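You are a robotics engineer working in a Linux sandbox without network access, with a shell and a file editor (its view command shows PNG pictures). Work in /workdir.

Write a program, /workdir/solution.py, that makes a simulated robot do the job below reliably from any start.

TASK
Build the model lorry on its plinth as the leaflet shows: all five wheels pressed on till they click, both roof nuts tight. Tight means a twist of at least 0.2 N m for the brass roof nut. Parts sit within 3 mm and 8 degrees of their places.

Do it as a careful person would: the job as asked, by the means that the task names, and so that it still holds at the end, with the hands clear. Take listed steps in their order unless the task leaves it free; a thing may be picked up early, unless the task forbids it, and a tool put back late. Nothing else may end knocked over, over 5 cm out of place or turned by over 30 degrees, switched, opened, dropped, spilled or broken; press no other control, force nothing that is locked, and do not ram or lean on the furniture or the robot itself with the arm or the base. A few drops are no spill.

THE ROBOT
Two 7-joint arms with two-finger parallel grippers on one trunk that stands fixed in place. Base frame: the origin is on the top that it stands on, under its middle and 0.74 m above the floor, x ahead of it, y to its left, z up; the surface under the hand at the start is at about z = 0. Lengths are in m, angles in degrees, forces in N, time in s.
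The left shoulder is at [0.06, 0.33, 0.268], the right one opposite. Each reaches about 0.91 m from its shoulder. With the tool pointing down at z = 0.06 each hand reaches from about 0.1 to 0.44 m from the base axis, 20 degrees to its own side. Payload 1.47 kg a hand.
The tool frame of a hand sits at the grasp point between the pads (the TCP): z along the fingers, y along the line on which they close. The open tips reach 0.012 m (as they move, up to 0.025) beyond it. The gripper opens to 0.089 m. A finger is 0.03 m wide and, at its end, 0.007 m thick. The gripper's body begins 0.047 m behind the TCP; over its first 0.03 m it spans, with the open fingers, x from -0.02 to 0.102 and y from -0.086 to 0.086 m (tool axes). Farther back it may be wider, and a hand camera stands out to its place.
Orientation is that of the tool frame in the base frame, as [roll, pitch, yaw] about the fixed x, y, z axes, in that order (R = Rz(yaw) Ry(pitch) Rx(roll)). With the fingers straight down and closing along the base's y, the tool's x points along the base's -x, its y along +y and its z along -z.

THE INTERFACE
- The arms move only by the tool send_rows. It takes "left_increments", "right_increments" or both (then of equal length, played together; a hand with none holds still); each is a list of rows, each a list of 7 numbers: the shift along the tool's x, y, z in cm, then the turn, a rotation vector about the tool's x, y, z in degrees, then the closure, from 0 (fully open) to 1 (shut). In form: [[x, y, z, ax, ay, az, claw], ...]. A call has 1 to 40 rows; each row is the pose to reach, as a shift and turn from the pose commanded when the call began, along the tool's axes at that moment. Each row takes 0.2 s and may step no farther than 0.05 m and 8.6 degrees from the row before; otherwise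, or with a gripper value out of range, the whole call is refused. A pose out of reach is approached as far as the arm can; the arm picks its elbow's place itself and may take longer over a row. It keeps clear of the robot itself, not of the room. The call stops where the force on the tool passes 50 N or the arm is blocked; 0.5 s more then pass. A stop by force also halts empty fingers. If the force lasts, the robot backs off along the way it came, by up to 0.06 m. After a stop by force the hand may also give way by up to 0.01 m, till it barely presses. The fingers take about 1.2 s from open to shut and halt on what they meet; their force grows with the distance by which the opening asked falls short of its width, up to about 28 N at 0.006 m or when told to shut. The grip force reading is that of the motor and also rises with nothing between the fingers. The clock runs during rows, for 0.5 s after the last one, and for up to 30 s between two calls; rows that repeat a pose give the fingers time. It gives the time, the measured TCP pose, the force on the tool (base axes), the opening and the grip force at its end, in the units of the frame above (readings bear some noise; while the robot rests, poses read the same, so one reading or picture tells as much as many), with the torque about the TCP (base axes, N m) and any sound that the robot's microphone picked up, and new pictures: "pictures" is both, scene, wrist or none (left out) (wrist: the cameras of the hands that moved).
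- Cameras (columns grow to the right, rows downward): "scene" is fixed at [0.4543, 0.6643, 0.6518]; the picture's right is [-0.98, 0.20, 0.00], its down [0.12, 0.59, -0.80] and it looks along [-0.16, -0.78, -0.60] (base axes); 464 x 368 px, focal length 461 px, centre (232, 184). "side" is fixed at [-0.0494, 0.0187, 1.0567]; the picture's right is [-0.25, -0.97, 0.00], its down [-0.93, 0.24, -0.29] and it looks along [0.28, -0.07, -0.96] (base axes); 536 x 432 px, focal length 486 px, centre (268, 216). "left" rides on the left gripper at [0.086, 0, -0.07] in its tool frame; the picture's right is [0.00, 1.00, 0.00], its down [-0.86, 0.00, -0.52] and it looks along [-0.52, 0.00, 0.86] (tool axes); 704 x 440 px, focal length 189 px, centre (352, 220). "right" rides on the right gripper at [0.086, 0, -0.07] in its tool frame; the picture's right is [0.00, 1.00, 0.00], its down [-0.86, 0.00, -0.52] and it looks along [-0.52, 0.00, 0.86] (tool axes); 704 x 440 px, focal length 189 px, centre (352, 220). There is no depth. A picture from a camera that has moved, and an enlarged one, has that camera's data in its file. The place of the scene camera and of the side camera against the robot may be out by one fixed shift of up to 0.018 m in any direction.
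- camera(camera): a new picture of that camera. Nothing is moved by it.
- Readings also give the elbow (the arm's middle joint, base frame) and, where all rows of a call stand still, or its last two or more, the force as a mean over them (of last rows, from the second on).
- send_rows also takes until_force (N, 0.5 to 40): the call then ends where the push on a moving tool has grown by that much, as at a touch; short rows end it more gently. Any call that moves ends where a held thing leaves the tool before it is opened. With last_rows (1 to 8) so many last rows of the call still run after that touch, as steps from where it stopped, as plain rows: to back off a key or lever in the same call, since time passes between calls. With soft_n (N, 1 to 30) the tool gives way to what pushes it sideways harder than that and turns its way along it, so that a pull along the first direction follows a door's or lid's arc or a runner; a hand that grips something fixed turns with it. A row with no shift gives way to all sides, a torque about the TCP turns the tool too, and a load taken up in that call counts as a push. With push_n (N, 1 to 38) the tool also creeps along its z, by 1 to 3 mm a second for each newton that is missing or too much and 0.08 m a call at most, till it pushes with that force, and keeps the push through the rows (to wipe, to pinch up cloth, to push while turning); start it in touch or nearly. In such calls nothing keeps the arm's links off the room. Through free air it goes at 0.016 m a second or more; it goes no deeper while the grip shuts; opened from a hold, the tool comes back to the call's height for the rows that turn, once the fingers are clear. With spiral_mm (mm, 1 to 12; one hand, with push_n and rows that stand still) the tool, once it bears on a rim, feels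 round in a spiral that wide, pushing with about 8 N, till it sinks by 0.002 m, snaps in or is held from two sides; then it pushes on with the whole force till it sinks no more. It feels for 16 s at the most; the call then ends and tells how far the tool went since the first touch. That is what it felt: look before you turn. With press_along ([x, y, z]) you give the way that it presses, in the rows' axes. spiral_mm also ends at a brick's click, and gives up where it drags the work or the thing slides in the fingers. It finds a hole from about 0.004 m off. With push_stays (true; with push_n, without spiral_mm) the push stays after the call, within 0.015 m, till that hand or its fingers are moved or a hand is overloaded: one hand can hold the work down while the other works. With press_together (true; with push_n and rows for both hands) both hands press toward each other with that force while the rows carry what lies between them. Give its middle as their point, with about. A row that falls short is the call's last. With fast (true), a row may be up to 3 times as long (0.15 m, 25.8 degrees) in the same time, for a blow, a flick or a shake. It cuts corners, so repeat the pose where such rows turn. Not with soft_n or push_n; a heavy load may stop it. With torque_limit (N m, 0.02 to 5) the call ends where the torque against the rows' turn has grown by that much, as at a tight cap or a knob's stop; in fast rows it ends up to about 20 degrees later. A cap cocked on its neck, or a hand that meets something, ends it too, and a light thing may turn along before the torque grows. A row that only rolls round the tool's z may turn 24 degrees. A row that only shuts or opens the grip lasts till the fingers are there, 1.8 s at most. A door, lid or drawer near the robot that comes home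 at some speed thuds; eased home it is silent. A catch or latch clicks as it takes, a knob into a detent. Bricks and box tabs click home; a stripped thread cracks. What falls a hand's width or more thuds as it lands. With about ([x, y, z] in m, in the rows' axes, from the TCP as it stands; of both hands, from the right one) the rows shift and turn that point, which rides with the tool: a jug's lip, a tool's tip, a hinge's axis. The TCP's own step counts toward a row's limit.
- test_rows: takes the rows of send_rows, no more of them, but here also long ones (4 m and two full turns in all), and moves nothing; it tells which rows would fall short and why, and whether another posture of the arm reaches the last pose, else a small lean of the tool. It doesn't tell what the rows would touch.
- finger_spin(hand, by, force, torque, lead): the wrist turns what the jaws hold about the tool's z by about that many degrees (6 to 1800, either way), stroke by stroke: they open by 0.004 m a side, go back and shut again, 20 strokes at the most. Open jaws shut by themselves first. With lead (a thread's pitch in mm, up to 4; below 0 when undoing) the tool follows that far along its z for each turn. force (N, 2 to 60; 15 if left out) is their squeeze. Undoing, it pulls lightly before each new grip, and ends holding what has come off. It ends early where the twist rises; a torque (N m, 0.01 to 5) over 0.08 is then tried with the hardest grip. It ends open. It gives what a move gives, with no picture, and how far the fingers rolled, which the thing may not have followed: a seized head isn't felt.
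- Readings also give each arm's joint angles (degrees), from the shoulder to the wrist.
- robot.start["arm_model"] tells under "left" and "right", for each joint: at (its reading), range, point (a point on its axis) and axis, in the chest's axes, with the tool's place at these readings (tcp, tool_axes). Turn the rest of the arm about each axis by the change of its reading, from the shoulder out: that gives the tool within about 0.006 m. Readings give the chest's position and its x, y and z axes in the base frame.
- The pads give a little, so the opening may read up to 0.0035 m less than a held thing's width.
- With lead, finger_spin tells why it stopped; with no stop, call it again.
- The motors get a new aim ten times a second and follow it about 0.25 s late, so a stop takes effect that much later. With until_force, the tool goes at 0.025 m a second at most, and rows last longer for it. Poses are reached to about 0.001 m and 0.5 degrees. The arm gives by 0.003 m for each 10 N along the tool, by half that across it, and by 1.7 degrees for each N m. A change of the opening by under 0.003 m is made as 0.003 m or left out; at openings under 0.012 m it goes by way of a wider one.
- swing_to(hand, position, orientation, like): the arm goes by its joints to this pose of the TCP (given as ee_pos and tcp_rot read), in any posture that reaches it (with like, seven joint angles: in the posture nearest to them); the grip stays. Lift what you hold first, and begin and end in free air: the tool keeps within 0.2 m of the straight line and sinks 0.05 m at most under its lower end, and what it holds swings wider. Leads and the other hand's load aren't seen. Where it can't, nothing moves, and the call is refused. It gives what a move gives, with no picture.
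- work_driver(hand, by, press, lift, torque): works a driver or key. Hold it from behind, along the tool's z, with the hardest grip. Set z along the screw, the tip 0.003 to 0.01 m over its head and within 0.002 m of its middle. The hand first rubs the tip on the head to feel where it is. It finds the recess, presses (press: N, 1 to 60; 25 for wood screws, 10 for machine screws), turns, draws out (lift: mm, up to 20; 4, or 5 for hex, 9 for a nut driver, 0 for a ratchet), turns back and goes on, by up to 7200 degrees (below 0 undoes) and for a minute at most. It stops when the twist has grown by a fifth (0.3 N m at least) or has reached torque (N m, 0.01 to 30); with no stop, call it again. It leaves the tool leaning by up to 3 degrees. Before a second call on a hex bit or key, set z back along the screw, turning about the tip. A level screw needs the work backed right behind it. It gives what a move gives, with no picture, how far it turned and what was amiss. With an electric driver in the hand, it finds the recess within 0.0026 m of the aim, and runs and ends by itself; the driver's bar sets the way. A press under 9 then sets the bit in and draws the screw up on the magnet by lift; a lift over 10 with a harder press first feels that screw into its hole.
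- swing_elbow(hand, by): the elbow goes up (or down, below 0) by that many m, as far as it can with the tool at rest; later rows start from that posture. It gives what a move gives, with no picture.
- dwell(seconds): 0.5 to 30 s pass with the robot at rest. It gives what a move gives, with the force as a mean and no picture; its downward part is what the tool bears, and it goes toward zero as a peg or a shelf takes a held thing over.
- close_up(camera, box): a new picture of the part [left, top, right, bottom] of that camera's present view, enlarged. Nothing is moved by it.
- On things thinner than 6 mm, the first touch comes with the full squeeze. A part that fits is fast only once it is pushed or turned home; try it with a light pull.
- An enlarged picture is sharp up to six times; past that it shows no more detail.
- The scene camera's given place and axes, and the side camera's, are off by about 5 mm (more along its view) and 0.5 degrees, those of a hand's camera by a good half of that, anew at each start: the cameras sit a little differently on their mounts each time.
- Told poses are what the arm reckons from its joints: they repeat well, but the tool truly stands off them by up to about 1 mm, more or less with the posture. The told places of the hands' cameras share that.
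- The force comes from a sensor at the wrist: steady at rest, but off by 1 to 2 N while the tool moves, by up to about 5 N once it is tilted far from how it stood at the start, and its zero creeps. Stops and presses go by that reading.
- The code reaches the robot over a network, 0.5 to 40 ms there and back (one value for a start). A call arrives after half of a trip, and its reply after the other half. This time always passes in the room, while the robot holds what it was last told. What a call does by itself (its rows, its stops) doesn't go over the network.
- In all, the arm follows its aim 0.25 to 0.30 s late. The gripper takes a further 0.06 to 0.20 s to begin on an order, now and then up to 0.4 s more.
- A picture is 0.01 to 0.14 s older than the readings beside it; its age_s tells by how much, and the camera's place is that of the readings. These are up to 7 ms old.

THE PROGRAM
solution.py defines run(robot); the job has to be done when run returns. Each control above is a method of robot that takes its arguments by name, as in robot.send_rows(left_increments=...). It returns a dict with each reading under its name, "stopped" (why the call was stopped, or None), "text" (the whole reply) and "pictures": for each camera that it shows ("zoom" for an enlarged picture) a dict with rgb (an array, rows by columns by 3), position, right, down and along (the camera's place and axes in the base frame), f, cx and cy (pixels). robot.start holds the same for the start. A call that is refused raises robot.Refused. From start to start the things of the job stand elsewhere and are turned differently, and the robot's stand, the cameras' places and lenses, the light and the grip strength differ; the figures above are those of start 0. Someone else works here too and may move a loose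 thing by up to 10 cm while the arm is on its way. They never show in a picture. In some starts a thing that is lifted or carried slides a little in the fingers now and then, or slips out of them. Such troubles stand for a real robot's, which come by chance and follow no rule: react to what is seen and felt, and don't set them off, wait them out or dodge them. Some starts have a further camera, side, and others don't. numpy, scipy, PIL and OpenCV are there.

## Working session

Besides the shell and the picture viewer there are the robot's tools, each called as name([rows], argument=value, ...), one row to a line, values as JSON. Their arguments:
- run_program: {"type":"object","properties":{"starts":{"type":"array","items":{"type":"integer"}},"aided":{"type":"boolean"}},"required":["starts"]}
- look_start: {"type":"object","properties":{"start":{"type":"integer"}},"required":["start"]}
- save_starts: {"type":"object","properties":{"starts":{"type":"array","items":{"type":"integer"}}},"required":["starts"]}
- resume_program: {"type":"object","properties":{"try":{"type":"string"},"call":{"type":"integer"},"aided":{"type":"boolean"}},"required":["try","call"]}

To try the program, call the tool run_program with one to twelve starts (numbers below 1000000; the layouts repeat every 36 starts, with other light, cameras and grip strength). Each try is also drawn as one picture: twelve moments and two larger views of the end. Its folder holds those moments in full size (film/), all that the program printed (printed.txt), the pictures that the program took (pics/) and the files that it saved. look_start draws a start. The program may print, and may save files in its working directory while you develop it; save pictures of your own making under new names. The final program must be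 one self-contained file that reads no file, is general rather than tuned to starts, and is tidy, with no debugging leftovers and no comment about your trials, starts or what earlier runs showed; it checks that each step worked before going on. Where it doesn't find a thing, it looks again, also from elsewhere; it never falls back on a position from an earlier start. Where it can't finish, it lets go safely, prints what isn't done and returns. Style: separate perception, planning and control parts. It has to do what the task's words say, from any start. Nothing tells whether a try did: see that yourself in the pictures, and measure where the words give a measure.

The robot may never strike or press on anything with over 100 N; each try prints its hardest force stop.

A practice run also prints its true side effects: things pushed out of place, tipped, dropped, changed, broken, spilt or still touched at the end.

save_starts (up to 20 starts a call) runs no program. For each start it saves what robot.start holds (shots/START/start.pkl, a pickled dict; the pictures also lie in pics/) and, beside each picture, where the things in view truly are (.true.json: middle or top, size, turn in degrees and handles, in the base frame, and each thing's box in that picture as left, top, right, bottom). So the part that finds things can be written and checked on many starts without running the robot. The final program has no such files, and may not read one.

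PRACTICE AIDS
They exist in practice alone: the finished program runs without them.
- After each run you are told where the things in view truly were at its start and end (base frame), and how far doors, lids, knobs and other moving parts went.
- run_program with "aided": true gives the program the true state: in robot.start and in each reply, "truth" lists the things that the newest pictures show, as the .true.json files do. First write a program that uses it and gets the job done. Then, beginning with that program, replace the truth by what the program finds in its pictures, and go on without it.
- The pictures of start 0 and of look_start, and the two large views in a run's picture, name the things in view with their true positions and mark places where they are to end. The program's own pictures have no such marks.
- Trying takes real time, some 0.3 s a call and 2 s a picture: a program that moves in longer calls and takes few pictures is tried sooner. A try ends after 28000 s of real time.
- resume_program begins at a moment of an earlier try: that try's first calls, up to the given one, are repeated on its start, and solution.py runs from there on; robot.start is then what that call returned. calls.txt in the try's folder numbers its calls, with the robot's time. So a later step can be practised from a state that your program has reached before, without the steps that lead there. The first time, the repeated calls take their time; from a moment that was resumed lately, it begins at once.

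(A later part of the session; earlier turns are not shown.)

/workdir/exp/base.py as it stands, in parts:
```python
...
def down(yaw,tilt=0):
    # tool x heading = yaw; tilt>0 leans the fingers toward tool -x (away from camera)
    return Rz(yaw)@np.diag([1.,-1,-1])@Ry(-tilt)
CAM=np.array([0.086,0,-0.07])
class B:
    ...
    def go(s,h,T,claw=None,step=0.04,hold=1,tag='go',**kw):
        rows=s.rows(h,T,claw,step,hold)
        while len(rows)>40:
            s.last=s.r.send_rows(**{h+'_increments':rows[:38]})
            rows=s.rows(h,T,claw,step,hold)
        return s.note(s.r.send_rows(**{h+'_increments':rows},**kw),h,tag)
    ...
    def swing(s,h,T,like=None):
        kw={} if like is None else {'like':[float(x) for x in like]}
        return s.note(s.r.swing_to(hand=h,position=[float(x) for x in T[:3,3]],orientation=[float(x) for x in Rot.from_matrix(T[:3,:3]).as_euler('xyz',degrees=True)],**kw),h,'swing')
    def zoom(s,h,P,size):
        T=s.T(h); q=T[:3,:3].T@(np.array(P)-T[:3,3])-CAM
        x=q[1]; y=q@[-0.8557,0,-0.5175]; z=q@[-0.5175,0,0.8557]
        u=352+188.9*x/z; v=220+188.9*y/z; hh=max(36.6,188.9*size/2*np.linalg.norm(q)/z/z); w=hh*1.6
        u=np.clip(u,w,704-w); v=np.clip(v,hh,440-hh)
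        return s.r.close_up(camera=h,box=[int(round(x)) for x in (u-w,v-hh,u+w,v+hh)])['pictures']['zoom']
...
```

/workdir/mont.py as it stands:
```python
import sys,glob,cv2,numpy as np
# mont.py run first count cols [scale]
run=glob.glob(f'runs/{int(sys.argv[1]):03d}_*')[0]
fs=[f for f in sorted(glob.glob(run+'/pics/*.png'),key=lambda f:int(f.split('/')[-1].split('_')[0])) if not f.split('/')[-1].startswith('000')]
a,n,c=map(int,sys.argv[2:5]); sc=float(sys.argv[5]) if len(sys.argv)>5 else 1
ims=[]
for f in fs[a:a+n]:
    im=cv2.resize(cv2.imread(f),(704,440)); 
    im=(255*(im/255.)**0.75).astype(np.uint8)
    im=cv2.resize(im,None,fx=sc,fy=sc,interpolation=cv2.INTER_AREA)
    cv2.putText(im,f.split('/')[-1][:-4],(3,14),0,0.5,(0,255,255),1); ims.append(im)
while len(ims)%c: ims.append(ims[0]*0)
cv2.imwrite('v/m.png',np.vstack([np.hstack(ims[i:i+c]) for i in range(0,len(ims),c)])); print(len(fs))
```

View /workdir/v/m.png

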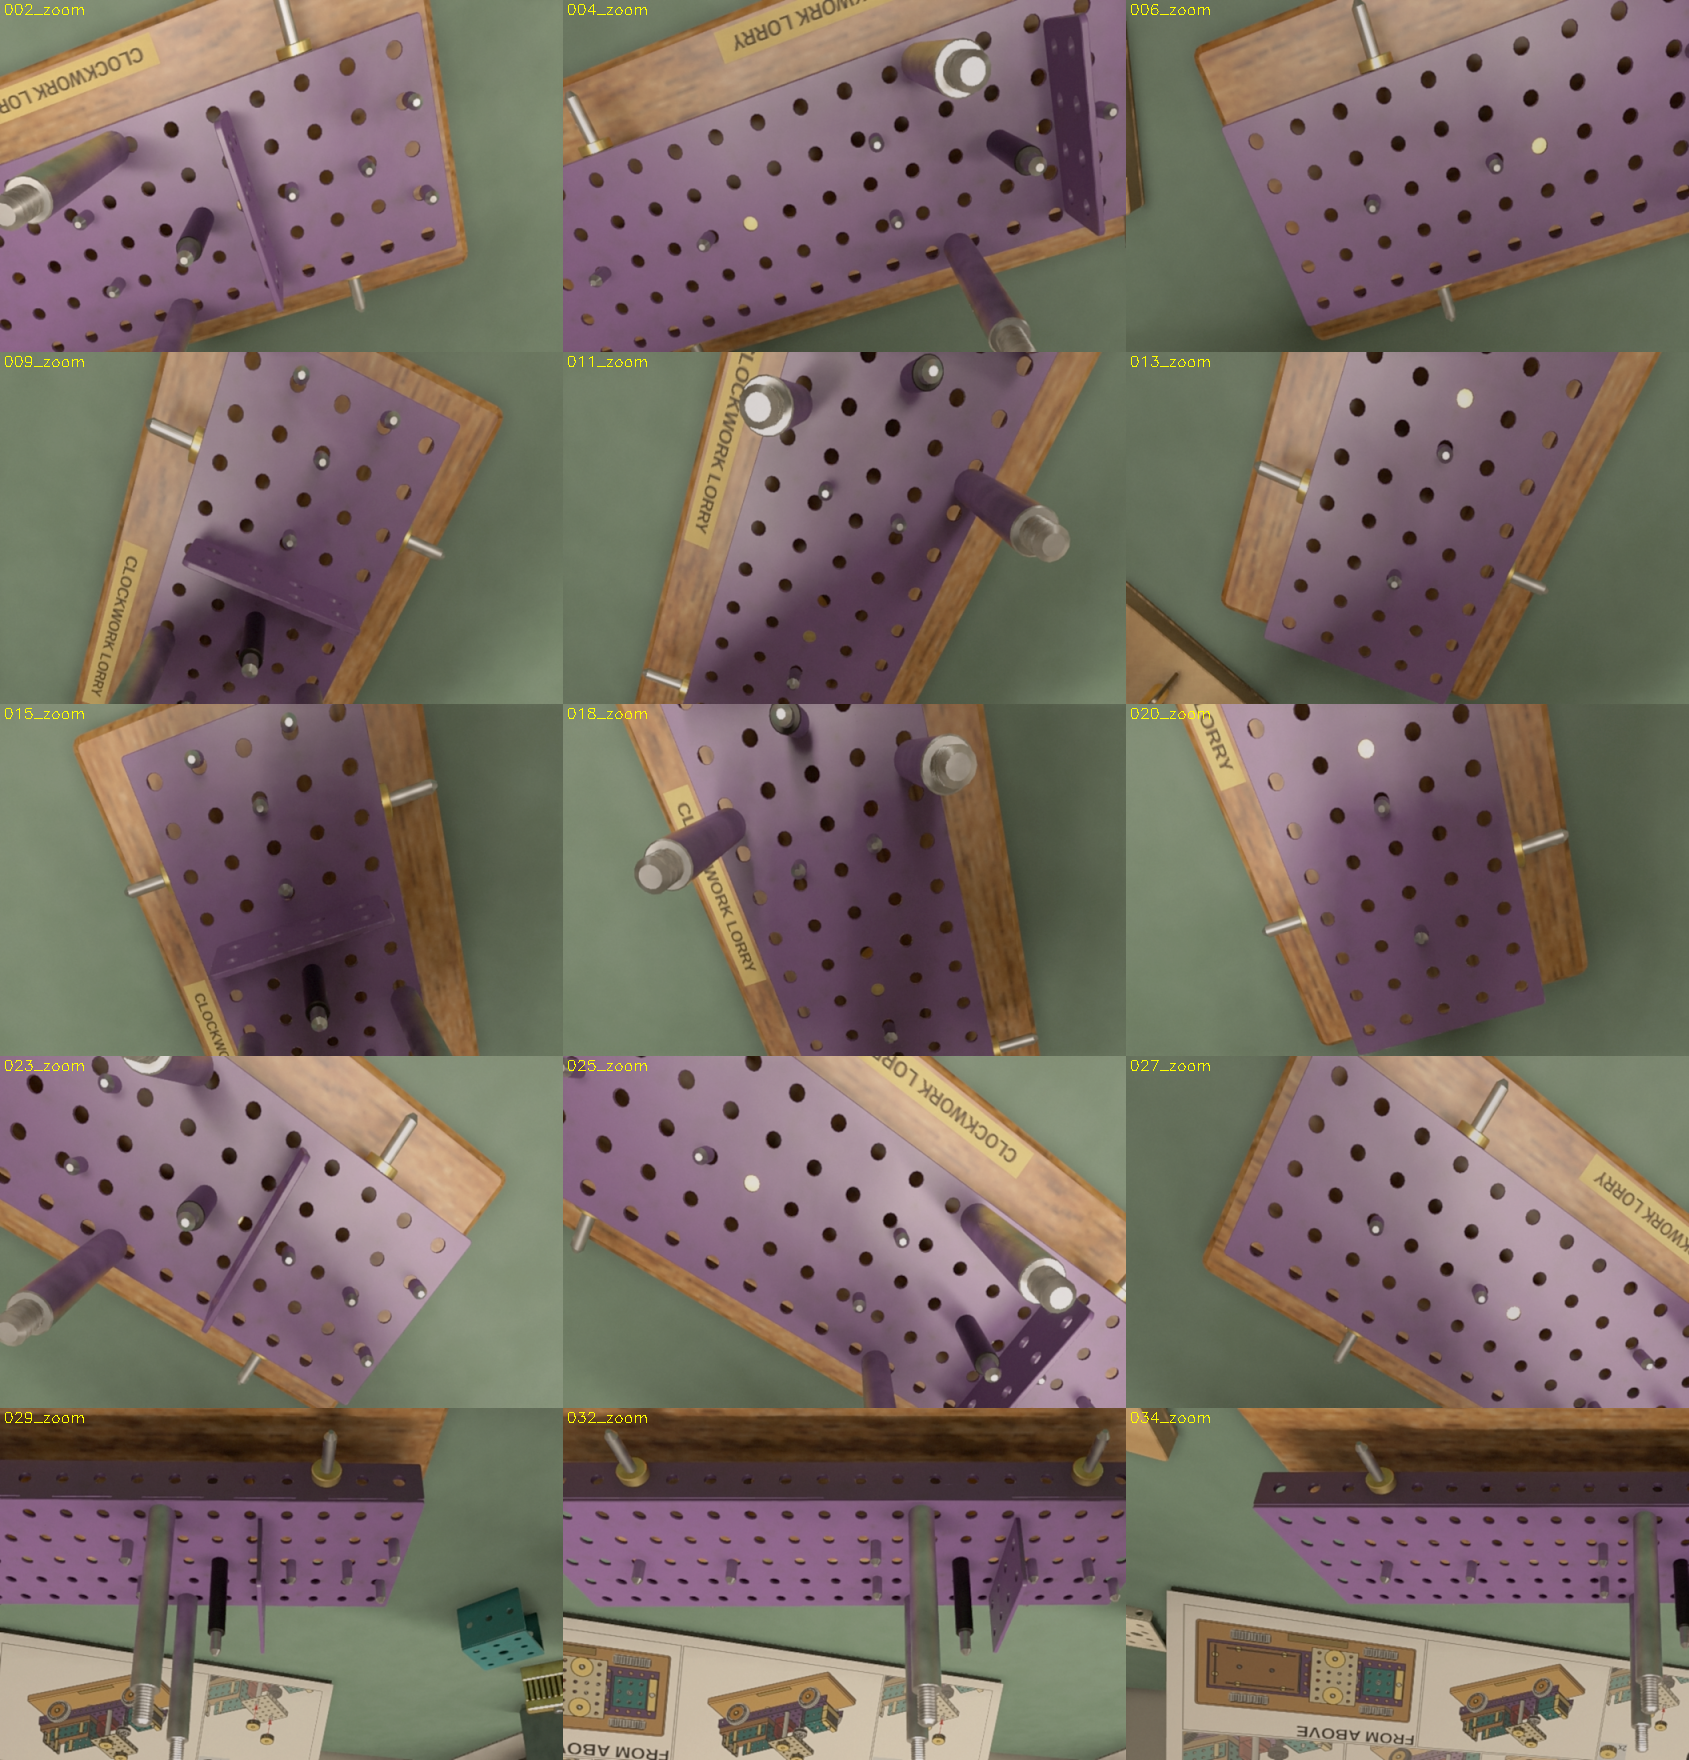

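```bash
cd /workdir; cat > off.py <<'EOF'
import numpy as np, cv2, json, glob
from scipy.spatial.transform import Rotation as Rot
from scipy.optimize import least_squares
np.set_printoptions(precision=4,suppress=True,linewidth=160)
def pose(p,R):
    T=np.eye(4); T[:3,:3]=R; T[:3,3]=p; return T
def Rz(a): return Rot.from_euler('z',a,degrees=True).as_matrix()
def twist(x): return pose(x[:3],Rot.from_rotvec(x[3:6]).as_matrix())
class Pic:
    def __init__(s,f):
        j=json.load(open(f[:-3]+'json')); s.name=f.split('/')[-1][:-4]; s.im=cv2.imread(f)
        R=np.array([j['right'],j['down'],j['along']]).T
        U,_,V=np.linalg.svd(R); s.T=pose(j['position'],U@V); s.f=j['f']; s.c=np.array([j['cx'],j['cy']])-0.5
    def proj(s,P,T=None):
        T=s.T if T is None else T
        q=(np.asarray(P,float)-T[:3,3])@T[:3,:3]
        return s.c+s.f*q[...,:2]/q[...,2:]
    def ray(s,uv,T=None):
        T=s.T if T is None else T
        uv=np.asarray(uv,float); d=np.concatenate([(uv-s.c)/s.f,np.ones(uv.shape[:-1]+(1,))],-1)
        return d@T[:3,:3].T
    def onz(s,uv,z,T=None):
        T=s.T if T is None else T
        d=s.ray(uv,T); return T[:3,3]+d*((z-T[2,3])/d[...,2:])
def pics(run):
    d=glob.glob(f'/workdir/runs/{run:03d}_*')[0]
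    return [Pic(f) for f in sorted(glob.glob(d+'/pics/*.png'),key=lambda f:int(f.split('/')[-1].split('_')[0])) if not f.split('/')[-1].startswith('000')]
EOF
cat > exp/cal1.py <<'EOF'
import sys; sys.path.insert(0,'/workdir')
from off import *
ps=pics(5)[:12]
C=pose([0.337,-0.117,0],Rz(-72))
def holes(p):
    im=cv2.GaussianBlur(p.im.astype(np.float32),(0,0),1)
    B=im[...,0]; bg=cv2.medianBlur(p.im[...,0],61).astype(float)
    m=(B<0.6*bg).astype(np.uint8)
    out=[]
    for c in cv2.findContours(m,cv2.RETR_LIST,cv2.CHAIN_APPROX_NONE)[0]:
        if len(c)<30: continue
        e=cv2.fitEllipse(c); a=cv2.contourArea(c)
        if abs(a/(np.pi*e[1][0]*e[1][1]/4)-1)<0.03 and 12<min(e[1]) and max(e[1])<30 and min(e[1])/max(e[1])>0.7: out.append(e[0])
    return np.array(out)
H=[holes(p) for p in ps]
for z in np.arange(0.040,0.056,0.001):
    s=[]
    for p,h in zip(ps,H):
        q=p.onz(h,z)[:,:2]; d=np.linalg.norm(q[:,None]-q[None],axis=2)+np.eye(len(q)); s+=list(d.min(1))
    print(z,np.median(s))
for p,h in list(zip(ps,H))[:3]:
    q=(p.onz(h,0.048)-C[:3,3])@C[:3,:3]; print((q[np.lexsort(q.T[:1])][:,:2]*1000).round(1).tolist())
import pickle; pickle.dump(H,open('exp/H.pkl','wb'))
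EOF
python3 exp/cal1.py
```

```text
0.04 0.01397519527295408
0.041 0.01390421916694617
0.042 0.013833472366408766
0.043000000000000003 0.013762877938610042
0.044000000000000004 0.0136918986815775
0.045000000000000005 0.013620919424544959
0.046000000000000006 0.01354996785263273
0.04700000000000001 0.013478960910479882
0.04800000000000001 0.013407981653447342
0.04900000000000001 0.01333734960021393
0.05000000000000001 0.013266856209092273
0.05100000000000001 0.01319636281797064
0.05200000000000001 0.013125869426848983
0.05300000000000001 0.013055346723414137
0.05400000000000001 0.01298485349056633
0.055000000000000014 0.012914190966175913
[[-111.3, -20.7], [-111.1, 6.3], [-97.8, -20.8], [-97.6, -7.4], [-97.5, 19.6], [-84.3, -20.9], [-84.2, -7.5], [-84.1, 6.0], [-84.0, 33.0], [-84.0, 19.4], [-70.9, -21.0], [-70.8, -7.6], [-70.6, 19.3], [-70.5, 32.7], [-44.0, -21.2], [-43.9, -7.8], [-43.7, 19.1], [-43.6, 32.5], [-35.5, -41.8], [-35.4, -41.8], [-30.4, -7.8], [-30.4, 5.5], [-19.4, -41.9], [-17.0, -8.0], [-16.9, 5.4], [-16.9, 18.9], [-3.5, 5.3], [9.9, 5.3], [10.0, 18.7], [23.3, 5.1], [23.4, 18.5]]
[[-61.5, -21.1], [-61.3, 5.6], [-61.3, -7.7], [-61.2, 19.2], [-47.9, -7.8], [-47.7, 19.1], [-34.5, -7.9], [-34.4, 5.5], [-34.3, 18.9], [-21.2, -21.4], [-21.0, -8.0], [-20.9, 5.4], [-20.8, 18.9], [-12.6, -4.7], [-12.5, -5.5], [-7.6, -21.6], [-7.6, -8.1], [-7.5, 5.3], [-7.4, 18.7], [-7.3, 32.4], [5.7, -21.7], [5.8, -8.2], [5.9, -42.1], [5.9, -42.1], [5.9, 5.2], [6.1, 18.6], [6.2, 32.2], [19.2, -21.8], [19.3, -8.3], [19.4, 5.1], [19.5, 18.6], [19.6, 32.1], [32.7, -21.9], [32.8, -8.4], [32.9, 18.5], [33.0, 32.0], [46.1, -22.0], [46.2, -8.5], [46.3, 18.3], [46.4, 31.8], [59.5, -22.1], [59.6, -8.6], [59.7, 4.8], [59.7, 18.2], [59.9, 31.7], [72.9, -22.2], [73.0, -8.8], [73.1, 4.7], [73.2,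 18.1], [86.5, -8.9], [86.6, 18.0]]
[[-11.8, -8.3], [-11.7, 18.5], [-11.6, 5.1], [1.6, -21.9], [1.7, -8.4], [1.8, 5.0], [1.9, 18.5], [15.0, -22.0], [15.2, -8.5], [15.3, 4.9], [15.4, 18.4], [28.5, -22.1], [28.6, -8.6], [28.8, 18.3], [28.9, 32.0], [42.0, -22.2], [42.1, -8.7], [42.3, 18.1], [55.5, -22.3], [55.5, -8.8], [55.7, 4.7], [55.7, 18.0], [55.9, 31.7], [68.9, -22.4], [69.0, -8.9], [69.1, 4.5], [69.2, 17.9], [69.3, 31.5], [82.4, -22.5], [82.4, -9.1], [82.6, 17.9], [82.8, 31.5], [95.9, -22.6], [95.9, -9.1], [96.0, 4.3], [96.1, 17.7], [96.2, 31.3], [109.4, -22.7], [109.5, -9.2], [109.5, 4.2], [109.6, 17.7], [109.7, 31.1]]
```

```bash
cd /workdir; cat > exp/cal2.py <<'EOF'
import sys; sys.path.insert(0,'/workdir')
from off import *
import pickle
ps=pics(5)[:12]; H=pickle.load(open('exp/H.pkl','rb'))
C=pose([0.337,-0.117,0.058],Rz(-72))
obs=[]
for p,h in zip(ps,H):
    q=((p.onz(h,0.058)-C[:3,3])@C[:3,:3])[:,:2]/0.0127
    off=np.angle(np.exp(2j*np.pi*q).mean(0))/2/np.pi
    k=np.round(q-off); ok=(np.abs(q-off-k).max(1)<0.12)&(np.abs(k[:,1])<=2)
    print(p.name,off*12.7,k[ok].min(0),k[ok].max(0),ok.sum())
    obs.append((k[ok],h[ok]))
def res(x,per=False):
    X=twist(x[:6]); Cc=C@twist([x[6],x[7],x[8],0,0,x[9]]); out=[]
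    for p,(k,h) in zip(ps,obs):
        P=np.c_[k*x[10],np.zeros(len(k))]@Cc[:3,:3].T+Cc[:3,3]
        uv=p.proj(P,p.T@X); uv=p.c+(uv-p.c)*(1+x[11])
        out.append((uv-h))
    return out if per else np.concatenate(out).ravel()
r=least_squares(res,[0]*10+[0.0127,0],loss='soft_l1',x_scale=0.001)
print(r.x*1000)
for o in res(r.x,True): print(o.mean(0),o.std(0))
# per-picture PnP
X=twist(r.x[:6]); Cc=C@twist([r.x[6],r.x[7],r.x[8],0,0,r.x[9]])
for p,(k,h) in zip(ps,obs):
    P=np.c_[k*0.0127,np.zeros(len(k))]
    T0=np.linalg.inv(Cc)@p.T@X
    f=lambda x:(p.proj(P,T0@twist(x))-h).ravel()
    q=least_squares(f,np.zeros(6),loss='soft_l1',f_scale=0.3,x_scale=0.001)
    print(p.name,q.x*1000,np.median(np.abs(q.fun)))
pickle.dump((X,Cc),open('exp/cal5.pkl','wb'))
EOF
python3 exp/cal2.py
```

```text
002_zoom [4.8085 3.8681] [-9. -2.] [1. 2.] 28
004_zoom [5.0161 3.358 ] [-5. -2.] [6. 2.] 47
006_zoom [5.0097 2.749 ] [-1. -2.] [8. 2.] 42
009_zoom [-5.7549  3.165 ] [-8. -2.] [-2.  2.] 19
011_zoom [-5.7511  2.5964] [-3. -2.] [5. 2.] 28
013_zoom [-5.6631  2.2831] [ 2. -2.] [9. 2.] 31
015_zoom [-4.9383  1.7904] [-8. -2.] [-2.  2.] 20
018_zoom [-4.9128  1.5263] [-3. -2.] [5. 2.] 28
020_zoom [-5.1039  0.9971] [ 3. -2.] [9. 2.] 24
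023_zoom [3.3219 2.8237] [-8. -2.] [0. 2.] 27
025_zoom [3.7995 2.2141] [-7. -2.] [5. 2.] 37
027_zoom [3.1  2.06] [-2. -2.] [8. 2.] 40
[ -9.8942  50.1713 -43.6273  95.6557  64.3503  29.7053  -0.8238   4.0474  59.1282  -6.1009  12.7089   3.4705]
[  7.5484 -18.5582] [4.3928 3.9301]
[  8.328  -19.0277] [3.683  3.5126]
[  8.145  -18.1261] [4.5797 2.1278]
[-16.7085   9.1384] [1.7163 1.753 ]
[-17.0797   8.9968] [2.7205 1.8823]
[-16.3685   7.3621] [3.2028 2.0348]
[ 2.7434 -0.3974] [1.4058 1.4444]
[ 1.1111 -0.0162] [1.4021 1.2451]
[1.4098 0.1376] [1.2414 1.2801]
[-3.1005  0.1202] [1.8008 0.7729]
[-1.0741  1.601 ] [2.7437 1.0445]
[-4.5251  1.142 ] [2.9894 1.1413]
002_zoom [  15.5086  -22.8111   -4.241  -101.1024  -64.8589  -31.8181] 0.061545529110674124
004_zoom [ 15.6917 -22.1404  -4.1945 -97.732  -64.6725 -31.4476] 0.0803180694954051
006_zoom [ 15.5525 -21.8121  -3.7574 -97.0002 -63.6535 -30.9304] 0.07957918981347234
009_zoom [  8.9838 -16.5104  -1.8396 -99.1628 -64.3165 -30.5786] 0.0801183272907906
011_zoom [  9.9296 -16.634   -1.831  -99.1968 -69.0439 -32.6977] 0.1258394334184061
013_zoom [   9.1283  -18.0693   -2.5292 -105.5811  -63.1879  -30.2776] 0.10090018452768845
015_zoom [ 13.5395 -17.9459  -2.8581 -97.2253 -63.6384 -30.7936] 0.08666128574986942
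018_zoom [ 13.7475 -18.0691  -2.7396 -97.6677 -66.8564 -31.4718] 0.11545766878836616
020_zoom [  13.0011  -18.9176   -3.0473 -102.7077  -62.5036  -30.1519] 0.08713204056132895
023_zoom [ 11.6871 -16.9089  -2.1442 -91.686  -62.3764 -30.3654] 0.0935162116956576
025_zoom [ 12.3104 -17.2197  -2.0588 -95.9923 -62.8462 -29.9456] 0.07157954463542637
027_zoom [ 11.9697 -17.6221  -2.2052 -96.8838 -62.901  -29.8424] 0.05809798302072977
```

```bash
cd /workdir; sed -i 's|/2/np.pi$|/2/np.pi%1|' exp/cal2.py; python3 exp/cal2.py | tail -26
```

```text
027_zoom [3.1  2.06] [-2. -2.] [8. 2.] 40
[ -0.4361 -20.0922  28.0284  -3.0394  -2.9958  -0.7079   5.3568   1.0171 -33.8335  -7.5108  12.6817   2.1468]
[-0.8272  0.0556] [0.2392 0.1537]
[-0.1035  0.181 ] [0.1515 0.2244]
[0.5785 0.8126] [0.2749 0.3476]
[0.588  0.1159] [0.1967 0.1895]
[ 0.5024 -0.4293] [0.2728 0.2746]
[-0.34   -0.0958] [0.1361 0.2483]
[ 0.2534 -0.3441] [0.2428 0.4434]
[-0.8395 -0.1181] [0.2631 0.3057]
[-0.1644  0.496 ] [0.1891 0.258 ]
[ 0.0134 -0.6208] [0.213  0.3359]
[0.5347 0.3389] [0.2371 0.2307]
[-0.2574 -0.754 ] [0.1901 0.1822]
002_zoom [-0.4086 -0.3946  0.0429 -2.4645  1.7678 -0.0414] 0.061545510832104355
004_zoom [-0.3907  0.2982  0.1501  0.9108  1.9942  0.228 ] 0.08031806897139404
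006_zoom [-0.5058  0.4616  0.5578  1.6449  2.9979  0.7702] 0.07957919291349924
009_zoom [-0.2852 -0.0835  0.0892 -0.4919  2.2786  1.1568] 0.08011811922409606
011_zoom [ 0.6116 -0.1192  0.0675 -0.5275 -2.3358 -1.1899] 0.1258395518675144
013_zoom [-0.7837 -1.0221 -0.3665 -6.918   3.2913  1.7291] 0.10090013244311535
015_zoom [-0.56    0.3759 -0.3514  1.4229  3.0001  0.9134] 0.08666131518157272
018_zoom [-0.1833  0.3497 -0.1771  1.0089 -0.185   0.0924] 0.11545766447980554
020_zoom [-0.8323 -0.3253 -0.3961 -4.0437  4.0127  1.7918] 0.08713214864349084
023_zoom [-0.7316  1.1783  0.5726  6.9623  4.3372  1.2245] 0.09351619425757463
025_zoom [-0.6511  0.5865  0.3601  2.6718  3.7712  1.7589] 0.07157953384663074
027_zoom [-0.9235  0.1704  0.1911  1.7857  3.6973  1.8888] 0.05809797978344022
```

```bash
cd /workdir; cat >> off.py <<'EOF'
def truth(i):
    th={}
    for f in sorted(glob.glob(f'/workdir/shots/{i}/pics/*.true.json')):
        for t in json.load(open(f))['things']:
            th[(t['name'],tuple(t['centre']))]=t
    return list(th.values())
EOF
python3 -c "
from off import *
ims=[]
for i in range(36):
    T=truth(i); im=np.full((330,400,3),255,np.uint8)
    px=lambda p:(int(130-p[1]*300+20),int(260-p[0]*300))
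    for y in (0.33,-0.33):
        cv2.circle(im,px((0.06,y)),19,(120,120,120),-1); cv2.circle(im,px((0.06,y)),int(0.70*300),(200,200,200),1)
    cv2.circle(im,px((0,0)),12,(60,60,60),-1)
    col={'chassis':(160,0,160),'unit':(0,0,0),'bonnet':(160,160,0),'radiator':(0,160,200),'seat':(0,0,220),'roof':(150,200,200),'bed':(0,80,160),'sideboard':(160,160,0),'tailboard':(150,200,200),'wheel':(50,50,50),'nut':(0,200,255)}
    s=''
    for t in T:
        n=t['name'].split()[-1]; c=np.array(t['centre']); R=Rz(t['yaw']); sz=np.array(t['size'])/2
        if t['tilt']: sz=sz[[0,2,1]]
        P=[px(c+R@(sz*[a,b,0])) for a,b in((1,1),(1,-1),(-1,-1),(-1,1))]
        cv2.fillConvexPoly(im,np.array(P),col[n])
        if n=='chassis': cv2.circle(im,px(c+R@[-0.1,0,0]),5,(255,255,255),-1); ch=c
        dl=np.hypot(c[0]-0.06,c[1]-0.33); dr=np.hypot(c[0]-0.06,c[1]+0.33)
        if n=='chassis': cl,cr=dl,dr
        if not((dl<0.68 and cl<0.6) or (dr<0.68 and cr<0.6)) or min(dl,dr)<0.17 or np.hypot(*c[:2])<0.13: s+=f' {n}({dl:.2f},{dr:.2f},o{np.hypot(*c[:2]):.2f})'
    print(i,f'ch {cl:.2f} {cr:.2f}',s)
    cv2.putText(im,str(i),(5,25),0,0.9,(255,0,0),2); cv2.rectangle(im,(0,0),(399,329),(0,0,0))
    ims.append(cv2.resize(im,None,fx=0.8,fy=0.8,interpolation=cv2.INTER_AREA))
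cv2.imwrite('v/m.png',np.vstack([np.hstack(ims[r*6:r*6+6]) for r in range(6)]))
"
```

```text
0 ch 0.53 0.35 
1 ch 0.52 0.21  unit(0.14,0.54,o0.24) sideboard(0.64,0.14,o0.36)
2 ch 0.72 0.25  bonnet(0.71,0.13,o0.41) sideboard(0.80,0.14,o0.48) sideboard(0.81,0.15,o0.49) tailboard(0.81,0.17,o0.50)
3 ch 0.48 0.44  nut(0.62,0.14,o0.34)
4 ch 0.43 0.28  bed(0.64,0.17,o0.37)
5 ch 0.76 0.28  wheel(0.70,0.15,o0.41)
6 ch 0.45 0.31  bonnet(0.12,0.61,o0.32) sideboard(0.67,0.16,o0.39)
7 ch 0.78 0.32  wheel(0.55,0.16,o0.27)
8 ch 0.41 0.41  radiator(0.15,0.53,o0.24) sideboard(0.59,0.14,o0.30) sideboard(0.60,0.16,o0.33) wheel(0.16,0.66,o0.38)
9 ch 0.72 0.17  chassis(0.72,0.17,o0.43)
10 ch 0.46 0.43  wheel(0.16,0.67,o0.39) wheel(0.11,0.59,o0.29)
11 ch 0.48 0.41  wheel(0.15,0.53,o0.23) wheel(0.16,0.54,o0.26) wheel(0.34,0.33,o0.13)
12 ch 0.45 0.34  bonnet(0.26,0.41,o0.11)
13 ch 0.48 0.41  unit(0.13,0.66,o0.36) sideboard(0.57,0.16,o0.29) wheel(0.16,0.54,o0.25)
14 ch 0.47 0.25 
15 ch 0.36 0.36  unit(0.13,0.54,o0.21) bonnet(0.24,0.45,o0.12) seat(0.27,0.39,o0.09) sideboard(0.60,0.13,o0.32) sideboard(0.61,0.17,o0.33) wheel(0.16,0.67,o0.39) wheel(0.17,0.59,o0.32)
16 ch 0.31 0.38  bed(0.52,0.16,o0.21)
17 ch 0.52 0.41  radiator(0.27,0.39,o0.10)
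18 ch 0.48 0.41  radiator(0.13,0.56,o0.26)
19 ch 0.46 0.33  radiator(0.14,0.66,o0.37) wheel(0.17,0.56,o0.29)
20 ch 0.51 0.24 
21 ch 0.48 0.41  unit(0.33,0.34,o0.10)
22 ch 0.41 0.34  sideboard(0.54,0.12,o0.23) sideboard(0.54,0.14,o0.25) tailboard(0.55,0.16,o0.26) wheel(0.16,0.50,o0.17)
23 ch 0.74 0.30  unit(0.58,0.11,o0.28) bed(0.73,0.16,o0.44)
24 ch 0.42 0.31  sideboard(0.64,0.13,o0.35) sideboard(0.64,0.17,o0.36) wheel(0.11,0.56,o0.24) wheel(0.12,0.56,o0.25)
25 ch 0.31 0.44  sideboard(0.58,0.13,o0.29) sideboard(0.59,0.16,o0.31) wheel(0.16,0.66,o0.38)
26 ch 0.41 0.41  seat(0.22,0.46,o0.12)
27 ch 0.83 0.21 
28 ch 0.43 0.36  radiator(0.11,0.64,o0.35) wheel(0.16,0.55,o0.27)
29 ch 0.36 0.40 
30 ch 0.43 0.29  wheel(0.15,0.54,o0.25)
31 ch 0.37 0.32  bed(0.63,0.13,o0.34)
32 ch 0.40 0.33  sideboard(0.64,0.15,o0.36) wheel(0.14,0.56,o0.27)
33 ch 0.86 0.24  seat(0.62,0.14,o0.33)
34 ch 0.39 0.32 
35 ch 0.48 0.41  sideboard(0.63,0.14,o0.35) wheel(0.15,0.54,o0.25)
```

View /workdir/v/m.png

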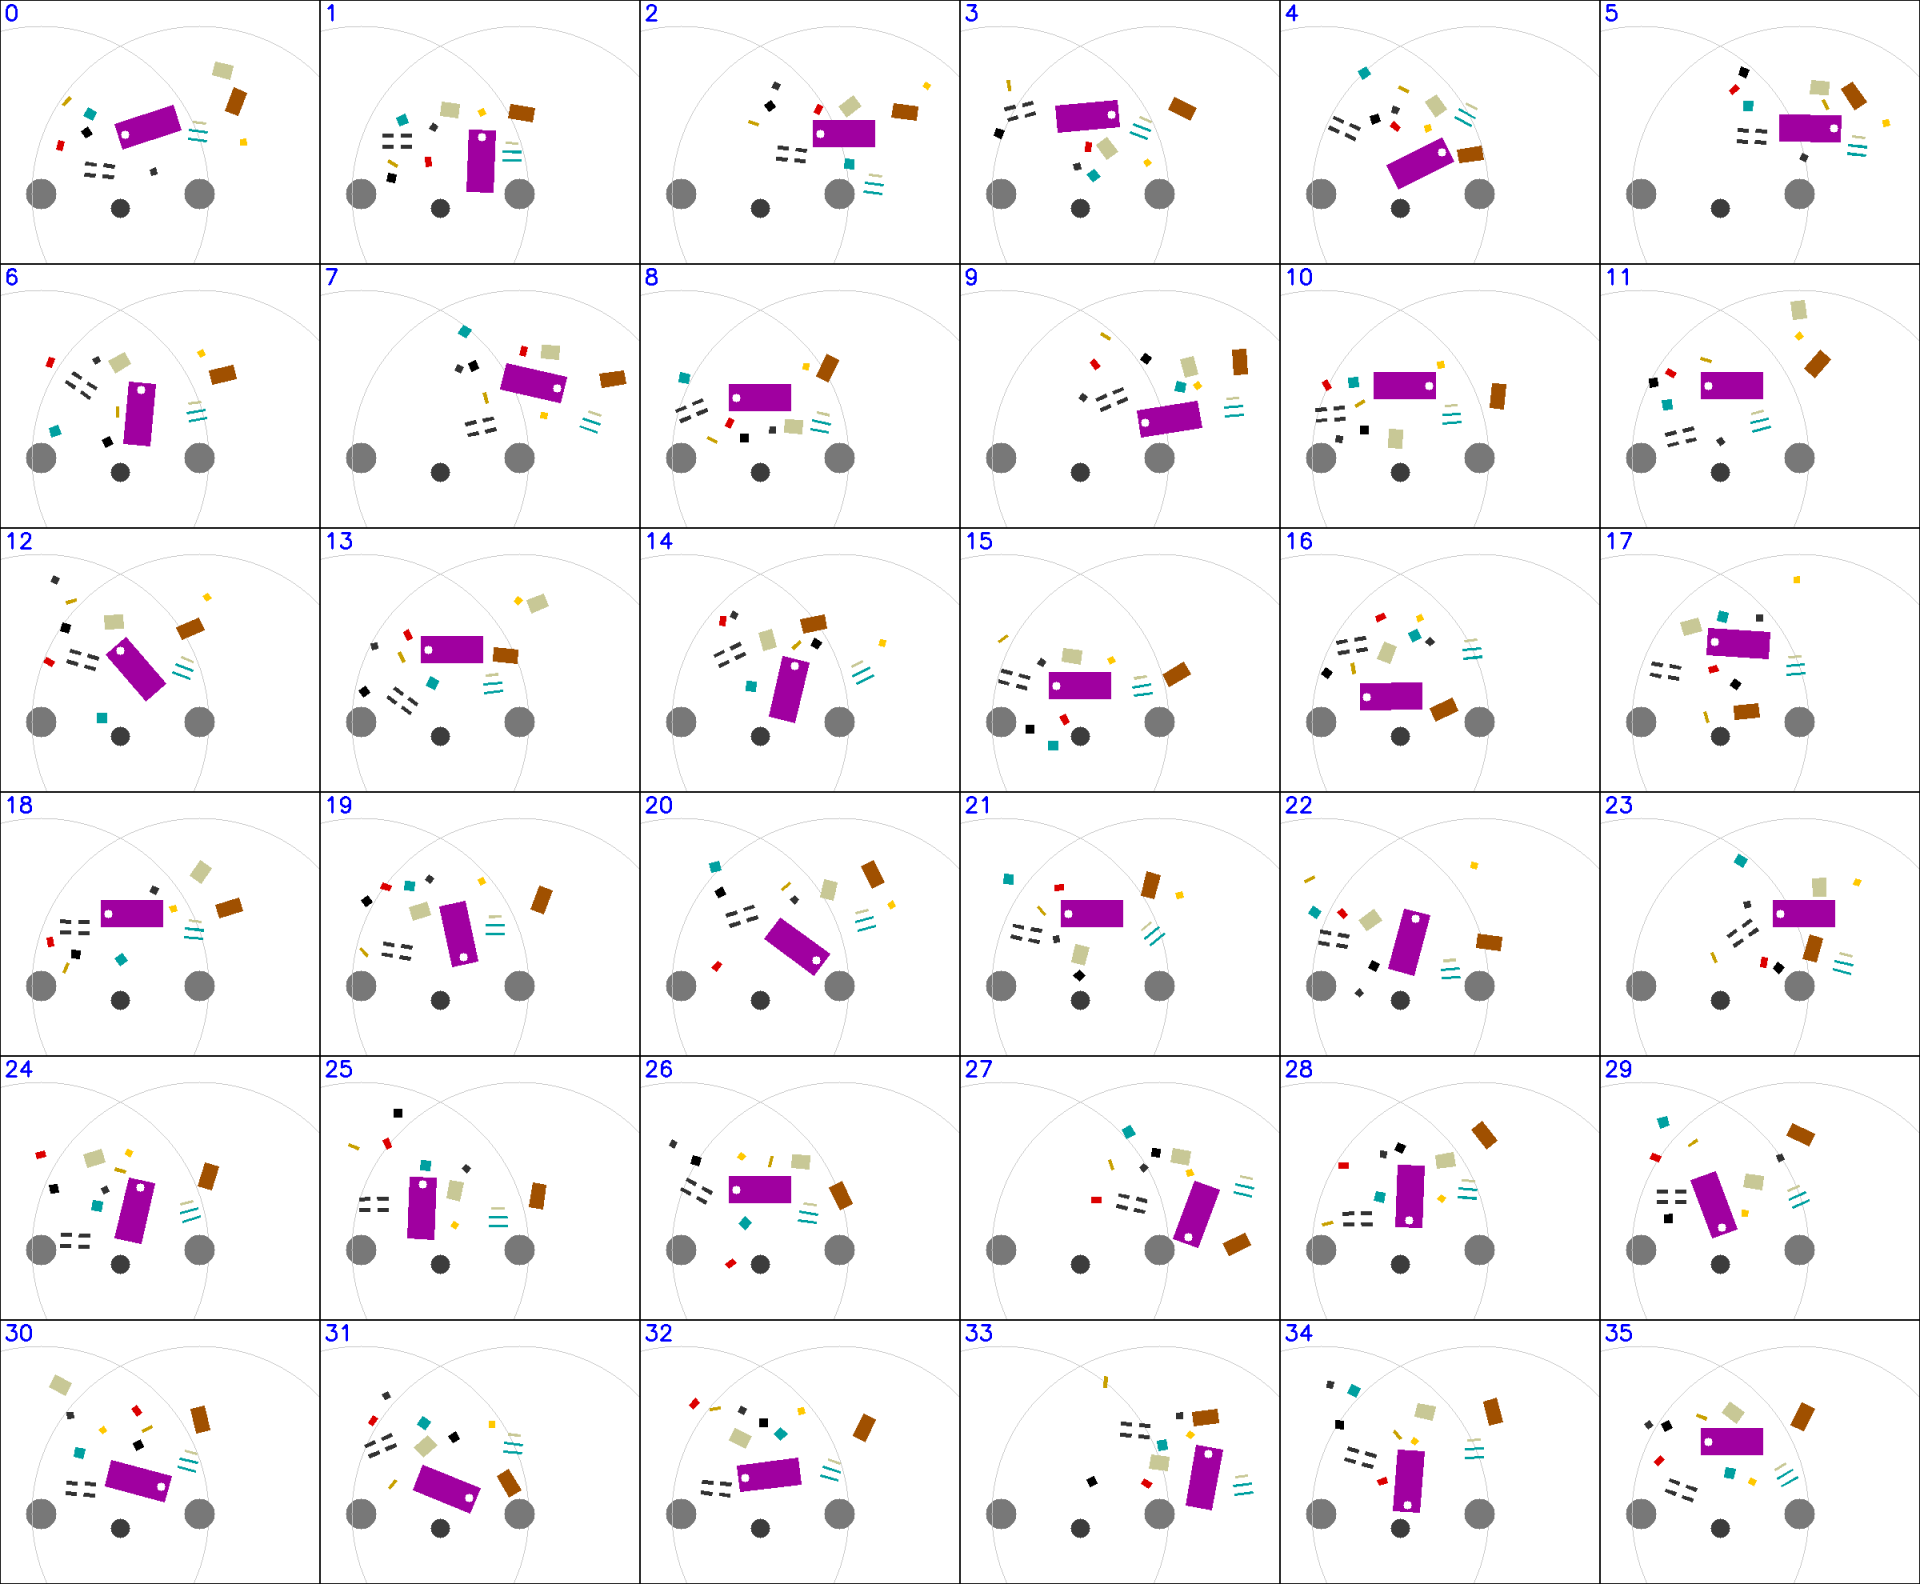

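```bash
cd /workdir; cat >> exp/base.py <<'EOF'
class Kin:
    def __init__(s,start,h):
        m=start['arm_model'][h]; s.at=np.radians(m['at']); s.lim=np.radians(m['range'])
        s.p=np.array(m['point'])+start['chest position']; s.w=np.array(m['axis']); s.w/=np.linalg.norm(s.w,axis=1)[:,None]
        s.M=pose(np.array(m['tcp'])+start['chest position'],np.array(m['tool_axes']).T)
    def fk(s,q):
        T=np.eye(4); J=[]
        for i in range(7):
            J.append((T[:3,:3]@s.p[i]+T[:3,3],T[:3,:3]@s.w[i]))
            R=Rot.from_rotvec(s.w[i]*(q[i]-s.at[i])).as_matrix(); T=T@pose(s.p[i]-R@s.p[i],R)
        T=T@s.M
        return T,np.array([np.r_[np.cross(w,T[:3,3]-p),w] for p,w in J]).T
    def ik(s,T,q):
        q=np.array(q,float)
        for it in range(80):
            A,J=s.fk(q); e=np.r_[T[:3,3]-A[:3,3],Rot.from_matrix(T[:3,:3]@A[:3,:3].T).as_rotvec()]
            Jp=J.T@np.linalg.inv(J@J.T+1e-4*np.eye(6)); n=np.zeros(7); n[2]=-q[2]*0.3*(it<60)
            d=Jp@e+(np.eye(7)-Jp@J)@n; q+=d*min(1,0.4/max(1e-9,np.abs(d).max()))
            q[6]=(q[6]+np.pi)%(2*np.pi)-np.pi
        return q,np.linalg.norm(e)
def nice(b,h,T):
    k=Kin(b.r.start,h); q,e=k.ik(T,np.radians(b.last[h+'_joint angles']))
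    return np.degrees(q),e
def fly(b,h,T,z=0.25):
    q,e=nice(b,h,T); q0=np.array(b.last[h+'_joint angles'])
    if np.abs(q-q0).max()<25: return b.go(h,T,tag='fly')
    A=b.T(h)
    if A[2,3]<z: A[2,3]=z; b.go(h,A,tag='up',hold=0)
    U=T.copy(); U[2,3]=max(z,T[2,3]); q,e=nice(b,h,U); b.swing(h,U,q); b.go(h,T,tag='fly')
def look(b,h,P,yaw,elev,dist,size,tilt=None):
    c=np.array(P)+dist*np.array([np.cos(np.radians(yaw))*np.cos(np.radians(elev)),np.sin(np.radians(yaw))*np.cos(np.radians(elev)),np.sin(np.radians(elev))])
    if tilt is None: tilt=max(0,65-elev)
    R=down(yaw,tilt); fly(b,h,pose(c-R@CAM,R)); return b.zoom(h,P,size)
EOF
cat > exp/e2.py <<'EOF'
def run(robot):
    b=B(robot); k=Kin(robot.start,'left')
    things=[('left',[0.314,0.139,0.019],-55,0.06),('left',[0.391,0.124,0.016],150,0.06),('left',[0.444,0.222,0.021],47,0.06),('left',[0.261,0.249,0.02],74,0.06),
      ('left',[0.175,0.045,0.026],-95,0.06),('left',[0.151,-0.14,0.005],17,0.04)]
    for h,P,yaw,size in things:
        a=(yaw-135)%90+135
        b.look
        for y,el in ((a,89),(a,45),(a-45,55)):
            look(b,h,P,y,el,0.17,size)
            T,_=k.fk(np.radians(b.last[h+'_joint angles'])); print('fkerr',(T[:3,3]-b.T(h)[:3,3]).round(4),b.last[h+'_joint angles'])
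    fly(b,'left',pose([0.3,0.2,0.3],down(180)))
    things=[('right',[0.573,-0.429,0.005],75,0.085),('right',[0.443,-0.483,0.025],-22,0.1),('right',[0.32,-0.326,0.024],-97,0.12),('right',[0.274,-0.514,0.007],0,0.04)]
    for h,P,yaw,size in things:
        a=(yaw-120)%90+120
        for y,el in ((a,89),(a,50),(a-45,55)):
            look(b,h,P,y,el,0.17,size)
EOF
cat exp/base.py exp/e2.py > solution.py
```

```text
(no output)
```

run_program(starts=[0])

```text
start 0: the program crashed; ended at 90 s after 65 calls; force stops 0; side effects: none; picture: runs/006_start0/film.png
truly, at the start (base frame, m): lorry chassis middle [0.337, -0.117, 0.067], turned -72.0 degrees; small clockwork unit middle [0.314, 0.139, 0.019], turned -55.0 degrees; teal bonnet middle [0.391, 0.124, 0.016], turned 150.0 degrees; brass radiator middle [0.444, 0.222, 0.021], turned 47.0 degrees; red cab seat middle [0.261, 0.249, 0.02], turned 74.0 degrees; cream cab roof middle [0.573, -0.429, 0.005], turned 75.0 degrees; wooden load bed middle [0.443, -0.483, 0.025], turned -22.0 degrees; teal sideboard middle [0.284, -0.322, 0.024], turned -97.0 degrees; teal sideboard middle [0.32, -0.326, 0.024], turned -97.0 degrees; cream tailboard middle [0.356, -0.331, 0.024], turned -97.0 degrees; lorry wheel middle [0.136, 0.125, 0.026], turned -95.0 degrees; lorry wheel middle [0.13, 0.049, 0.026], turned -95.0 degrees; lorry wheel middle [0.182, 0.121, 0.026], turned -95.0 degrees; lorry wheel middle [0.175, 0.045, 0.026], turned -95.0 degrees; steering wheel middle [0.151, -0.14, 0.005], turned 17.0 degrees; brass roof nut middle [0.274, -0.514, 0.007], turned -177.0 degrees
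truly, at the end (base frame, m): lorry chassis middle [0.337, -0.117, 0.067], turned -72.0 degrees; small clockwork unit middle [0.314, 0.139, 0.019], turned -55.0 degrees; teal bonnet middle [0.391, 0.124, 0.016], turned 150.0 degrees; brass radiator middle [0.444, 0.222, 0.021], turned 47.0 degrees; red cab seat middle [0.261, 0.249, 0.02], turned 74.0 degrees; cream cab roof middle [0.573, -0.429, 0.005], turned 75.0 degrees; wooden load bed middle [0.443, -0.483, 0.025], turned -22.0 degrees; teal sideboard middle [0.284, -0.322, 0.024], turned -97.0 degrees; teal sideboard middle [0.32, -0.326, 0.024], turned -97.0 degrees; cream tailboard middle [0.356, -0.331, 0.024], turned -97.0 degrees; lorry wheel middle [0.136, 0.125, 0.026], turned -95.0 degrees; lorry wheel middle [0.13, 0.049, 0.026], turned -95.0 degrees; lorry wheel middle [0.182, 0.121, 0.026], turned -95.0 degrees; lorry wheel middle [0.175, 0.045, 0.026], turned -95.0 degrees; steering wheel middle [0.151, -0.14, 0.005], turned 17.0 degrees; brass roof nut middle [0.274, -0.514, 0.007], turned -177.0 degrees
78.1 [0.1593, 0.0462, 0.11] [179.9, 20.0, 174.9] F [-0.3, 0.0, 0.0] M [-0.01, -0.03, 0.0] w 0.0887 0.1 []
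fkerr [-0.0003 -0.0003  0.0004] [77.9, -25.0, 3.0, 164.4, -29.4, 39.3, -81.7]
up left t 79.6 [0.1596, 0.0473, 0.2495] [180.0, 19.9, 174.8] F [-0.1, 0.2, 0.1] M [-0.03, 0.01, -0.02] w 0.0887 0.1 []
swing left t 81.7 [0.1747, 0.0455, 0.2503] [179.9, 10.0, 130.1] F [0.3, -0.1, 0.2] M [-0.01, 0.03, 0.0] w 0.0887 0.1 []
fly left t 83.2 [0.1736, 0.046, 0.1111] [179.9, 9.9, 130.1] F [0.0, -0.1, 0.1] M [0.01, 0.0, 0.0] w 0.0887 0.0 []
fkerr [-0.0001  0.      0.0001] [70.1, -27.9, -0.6, 167.2, -7.1, 31.6, -154.6]
up left t 84.7 [0.1749, 0.0463, 0.2497] [-180.0, 10.1, 130.1] F [0.0, 0.0, -0.1] M [0.0, 0.0, 0.01] w 0.0887 0.0 []
swing left t 86.7 [0.2307, -0.116, 0.2496] [180.0, -0.1, -163.2] F [0.0, -0.2, 0.0] M [0.01, -0.01, 0.01] w 0.0887 0.0 []
fly left t 88.3 [0.23, -0.1147, 0.1054] [179.9, 0.3, -162.7] F [-0.1, 0.1, 0.2] M [-0.02, -0.02, 0.0] w 0.0887 0.0 []
fkerr [0.0006 0.0003 0.0002] [64.9, 11.0, 4.3, 125.2, -1.6, 43.9, -92.4]
up left t 89.8 [0.2307, -0.115, 0.2508] [-179.9, 0.3, -162.7] F [-0.1, -0.1, 0.2] M [0.02, -0.01, 0.0] w 0.0887 0.0 []
Traceback (most recent call last):
  File "solution.py", line 101, in run
    look(b,h,P,y,el,0.17,size)
    ~~~~^^^^^^^^^^^^^^^^^^^^^^
  File "solution.py", line 92, in look
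    R=down(yaw,tilt); fly(b,h,pose(c-R@CAM,R)); return b.zoom(h,P,size)
                      ~~~^^^^^^^^^^^^^^^^^^^^^
  File "solution.py", line 88, in fly
    U=T.copy(); U[2,3]=max(z,T[2,3]); q,e=nice(b,h,U); b.swing(h,U,q); b.go(h,T,tag='fly')
                                                       ~~~~~~~^^^^^^^
  File "solution.py", line 46, in swing
    return s.note(s.r.swing_to(hand=h,position=[float(x) for x in T[:3,3]],orientation=[float(x) for x in Rot.from_matrix(T[:3,:3]).as_euler('xyz',degrees=True)],**kw),h,'swing')
                  ~~~~~~~~~~~~^^^^^^^^^^^^^^^^^^^^^^^^^^^^^^^^^^^^^^^^^^^^^^^^^^^^^^^^^^^^^^^^^^^^^^^^^^^^^^^^^^^^^^^^^^^^^^^^^^^^^^^^^^^^^^^^^^^^^^^^^^^^^^^^^^^^^^^^^
Refused: it found no way there; nothing moved
```

```bash
cd /workdir; grep -E "fkerr|stop" runs/006*/printed.txt | cut -c1-220; python3 mont.py 6 0 18 3 0.75
```

```text
fkerr [0.0001 0.0005 0.    ] [24.8, -12.7, -0.7, 150.1, -0.4, 42.6, -120.3]
fkerr [0.0001 0.0004 0.0001] [47.7, -18.5, 1.8, 160.0, -30.7, 40.7, -71.8]
fkerr [-0.0001 -0.0002  0.0006] [40.0, -23.5, -1.4, 165.2, -10.4, 29.6, -143.0]
fkerr [-0.0004 -0.0001  0.0004] [-39.4, 86.7, 102.4, 118.8, -81.2, 99.2, -129.6]
fkerr [0.0003 0.0006 0.0003] [-71.5, 77.6, 100.9, 156.1, -92.1, 72.0, -121.3]
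fkerr [ 0.0004 -0.0001  0.0004] [-73.7, 32.0, 99.3, 147.7, -40.6, 38.1, 162.7]
fkerr [ 0.0001  0.0004 -0.0001] [11.0, 9.3, 9.5, 124.7, -1.7, 46.4, 158.8]
fkerr [-0.0003  0.0001 -0.0001] [16.3, -11.4, -2.2, 158.0, 30.6, 18.2, 123.1]
fkerr [-0.0005  0.0002 -0.0003] [10.8, -3.4, 1.1, 143.9, 16.1, 38.1, 91.6]
fkerr [-0.0003  0.0003  0.0002] [28.9, -24.4, -9.2, 159.5, -5.4, 44.9, -171.6]
fkerr [-0.0001  0.0003 -0.0001] [73.9, -116.2, -43.2, 181.4, -60.2, 103.9, -126.9]
fkerr [-0.0002  0.      0.0002] [70.7, -104.3, -68.5, 174.9, -70.6, 96.2, -175.4]
fkerr [-0.0001  0.0002  0.0002] [55.6, -13.6, 0.4, 149.5, -0.1, 43.9, -128.6]
fkerr [-0.0003 -0.0003  0.0004] [77.9, -25.0, 3.0, 164.4, -29.4, 39.3, -81.7]
fkerr [-0.0001  0.      0.0001] [70.1, -27.9, -0.6, 167.2, -7.1, 31.6, -154.6]
fkerr [0.0006 0.0003 0.0002] [64.9, 11.0, 4.3, 125.2, -1.6, 43.9, -92.4]
16
```

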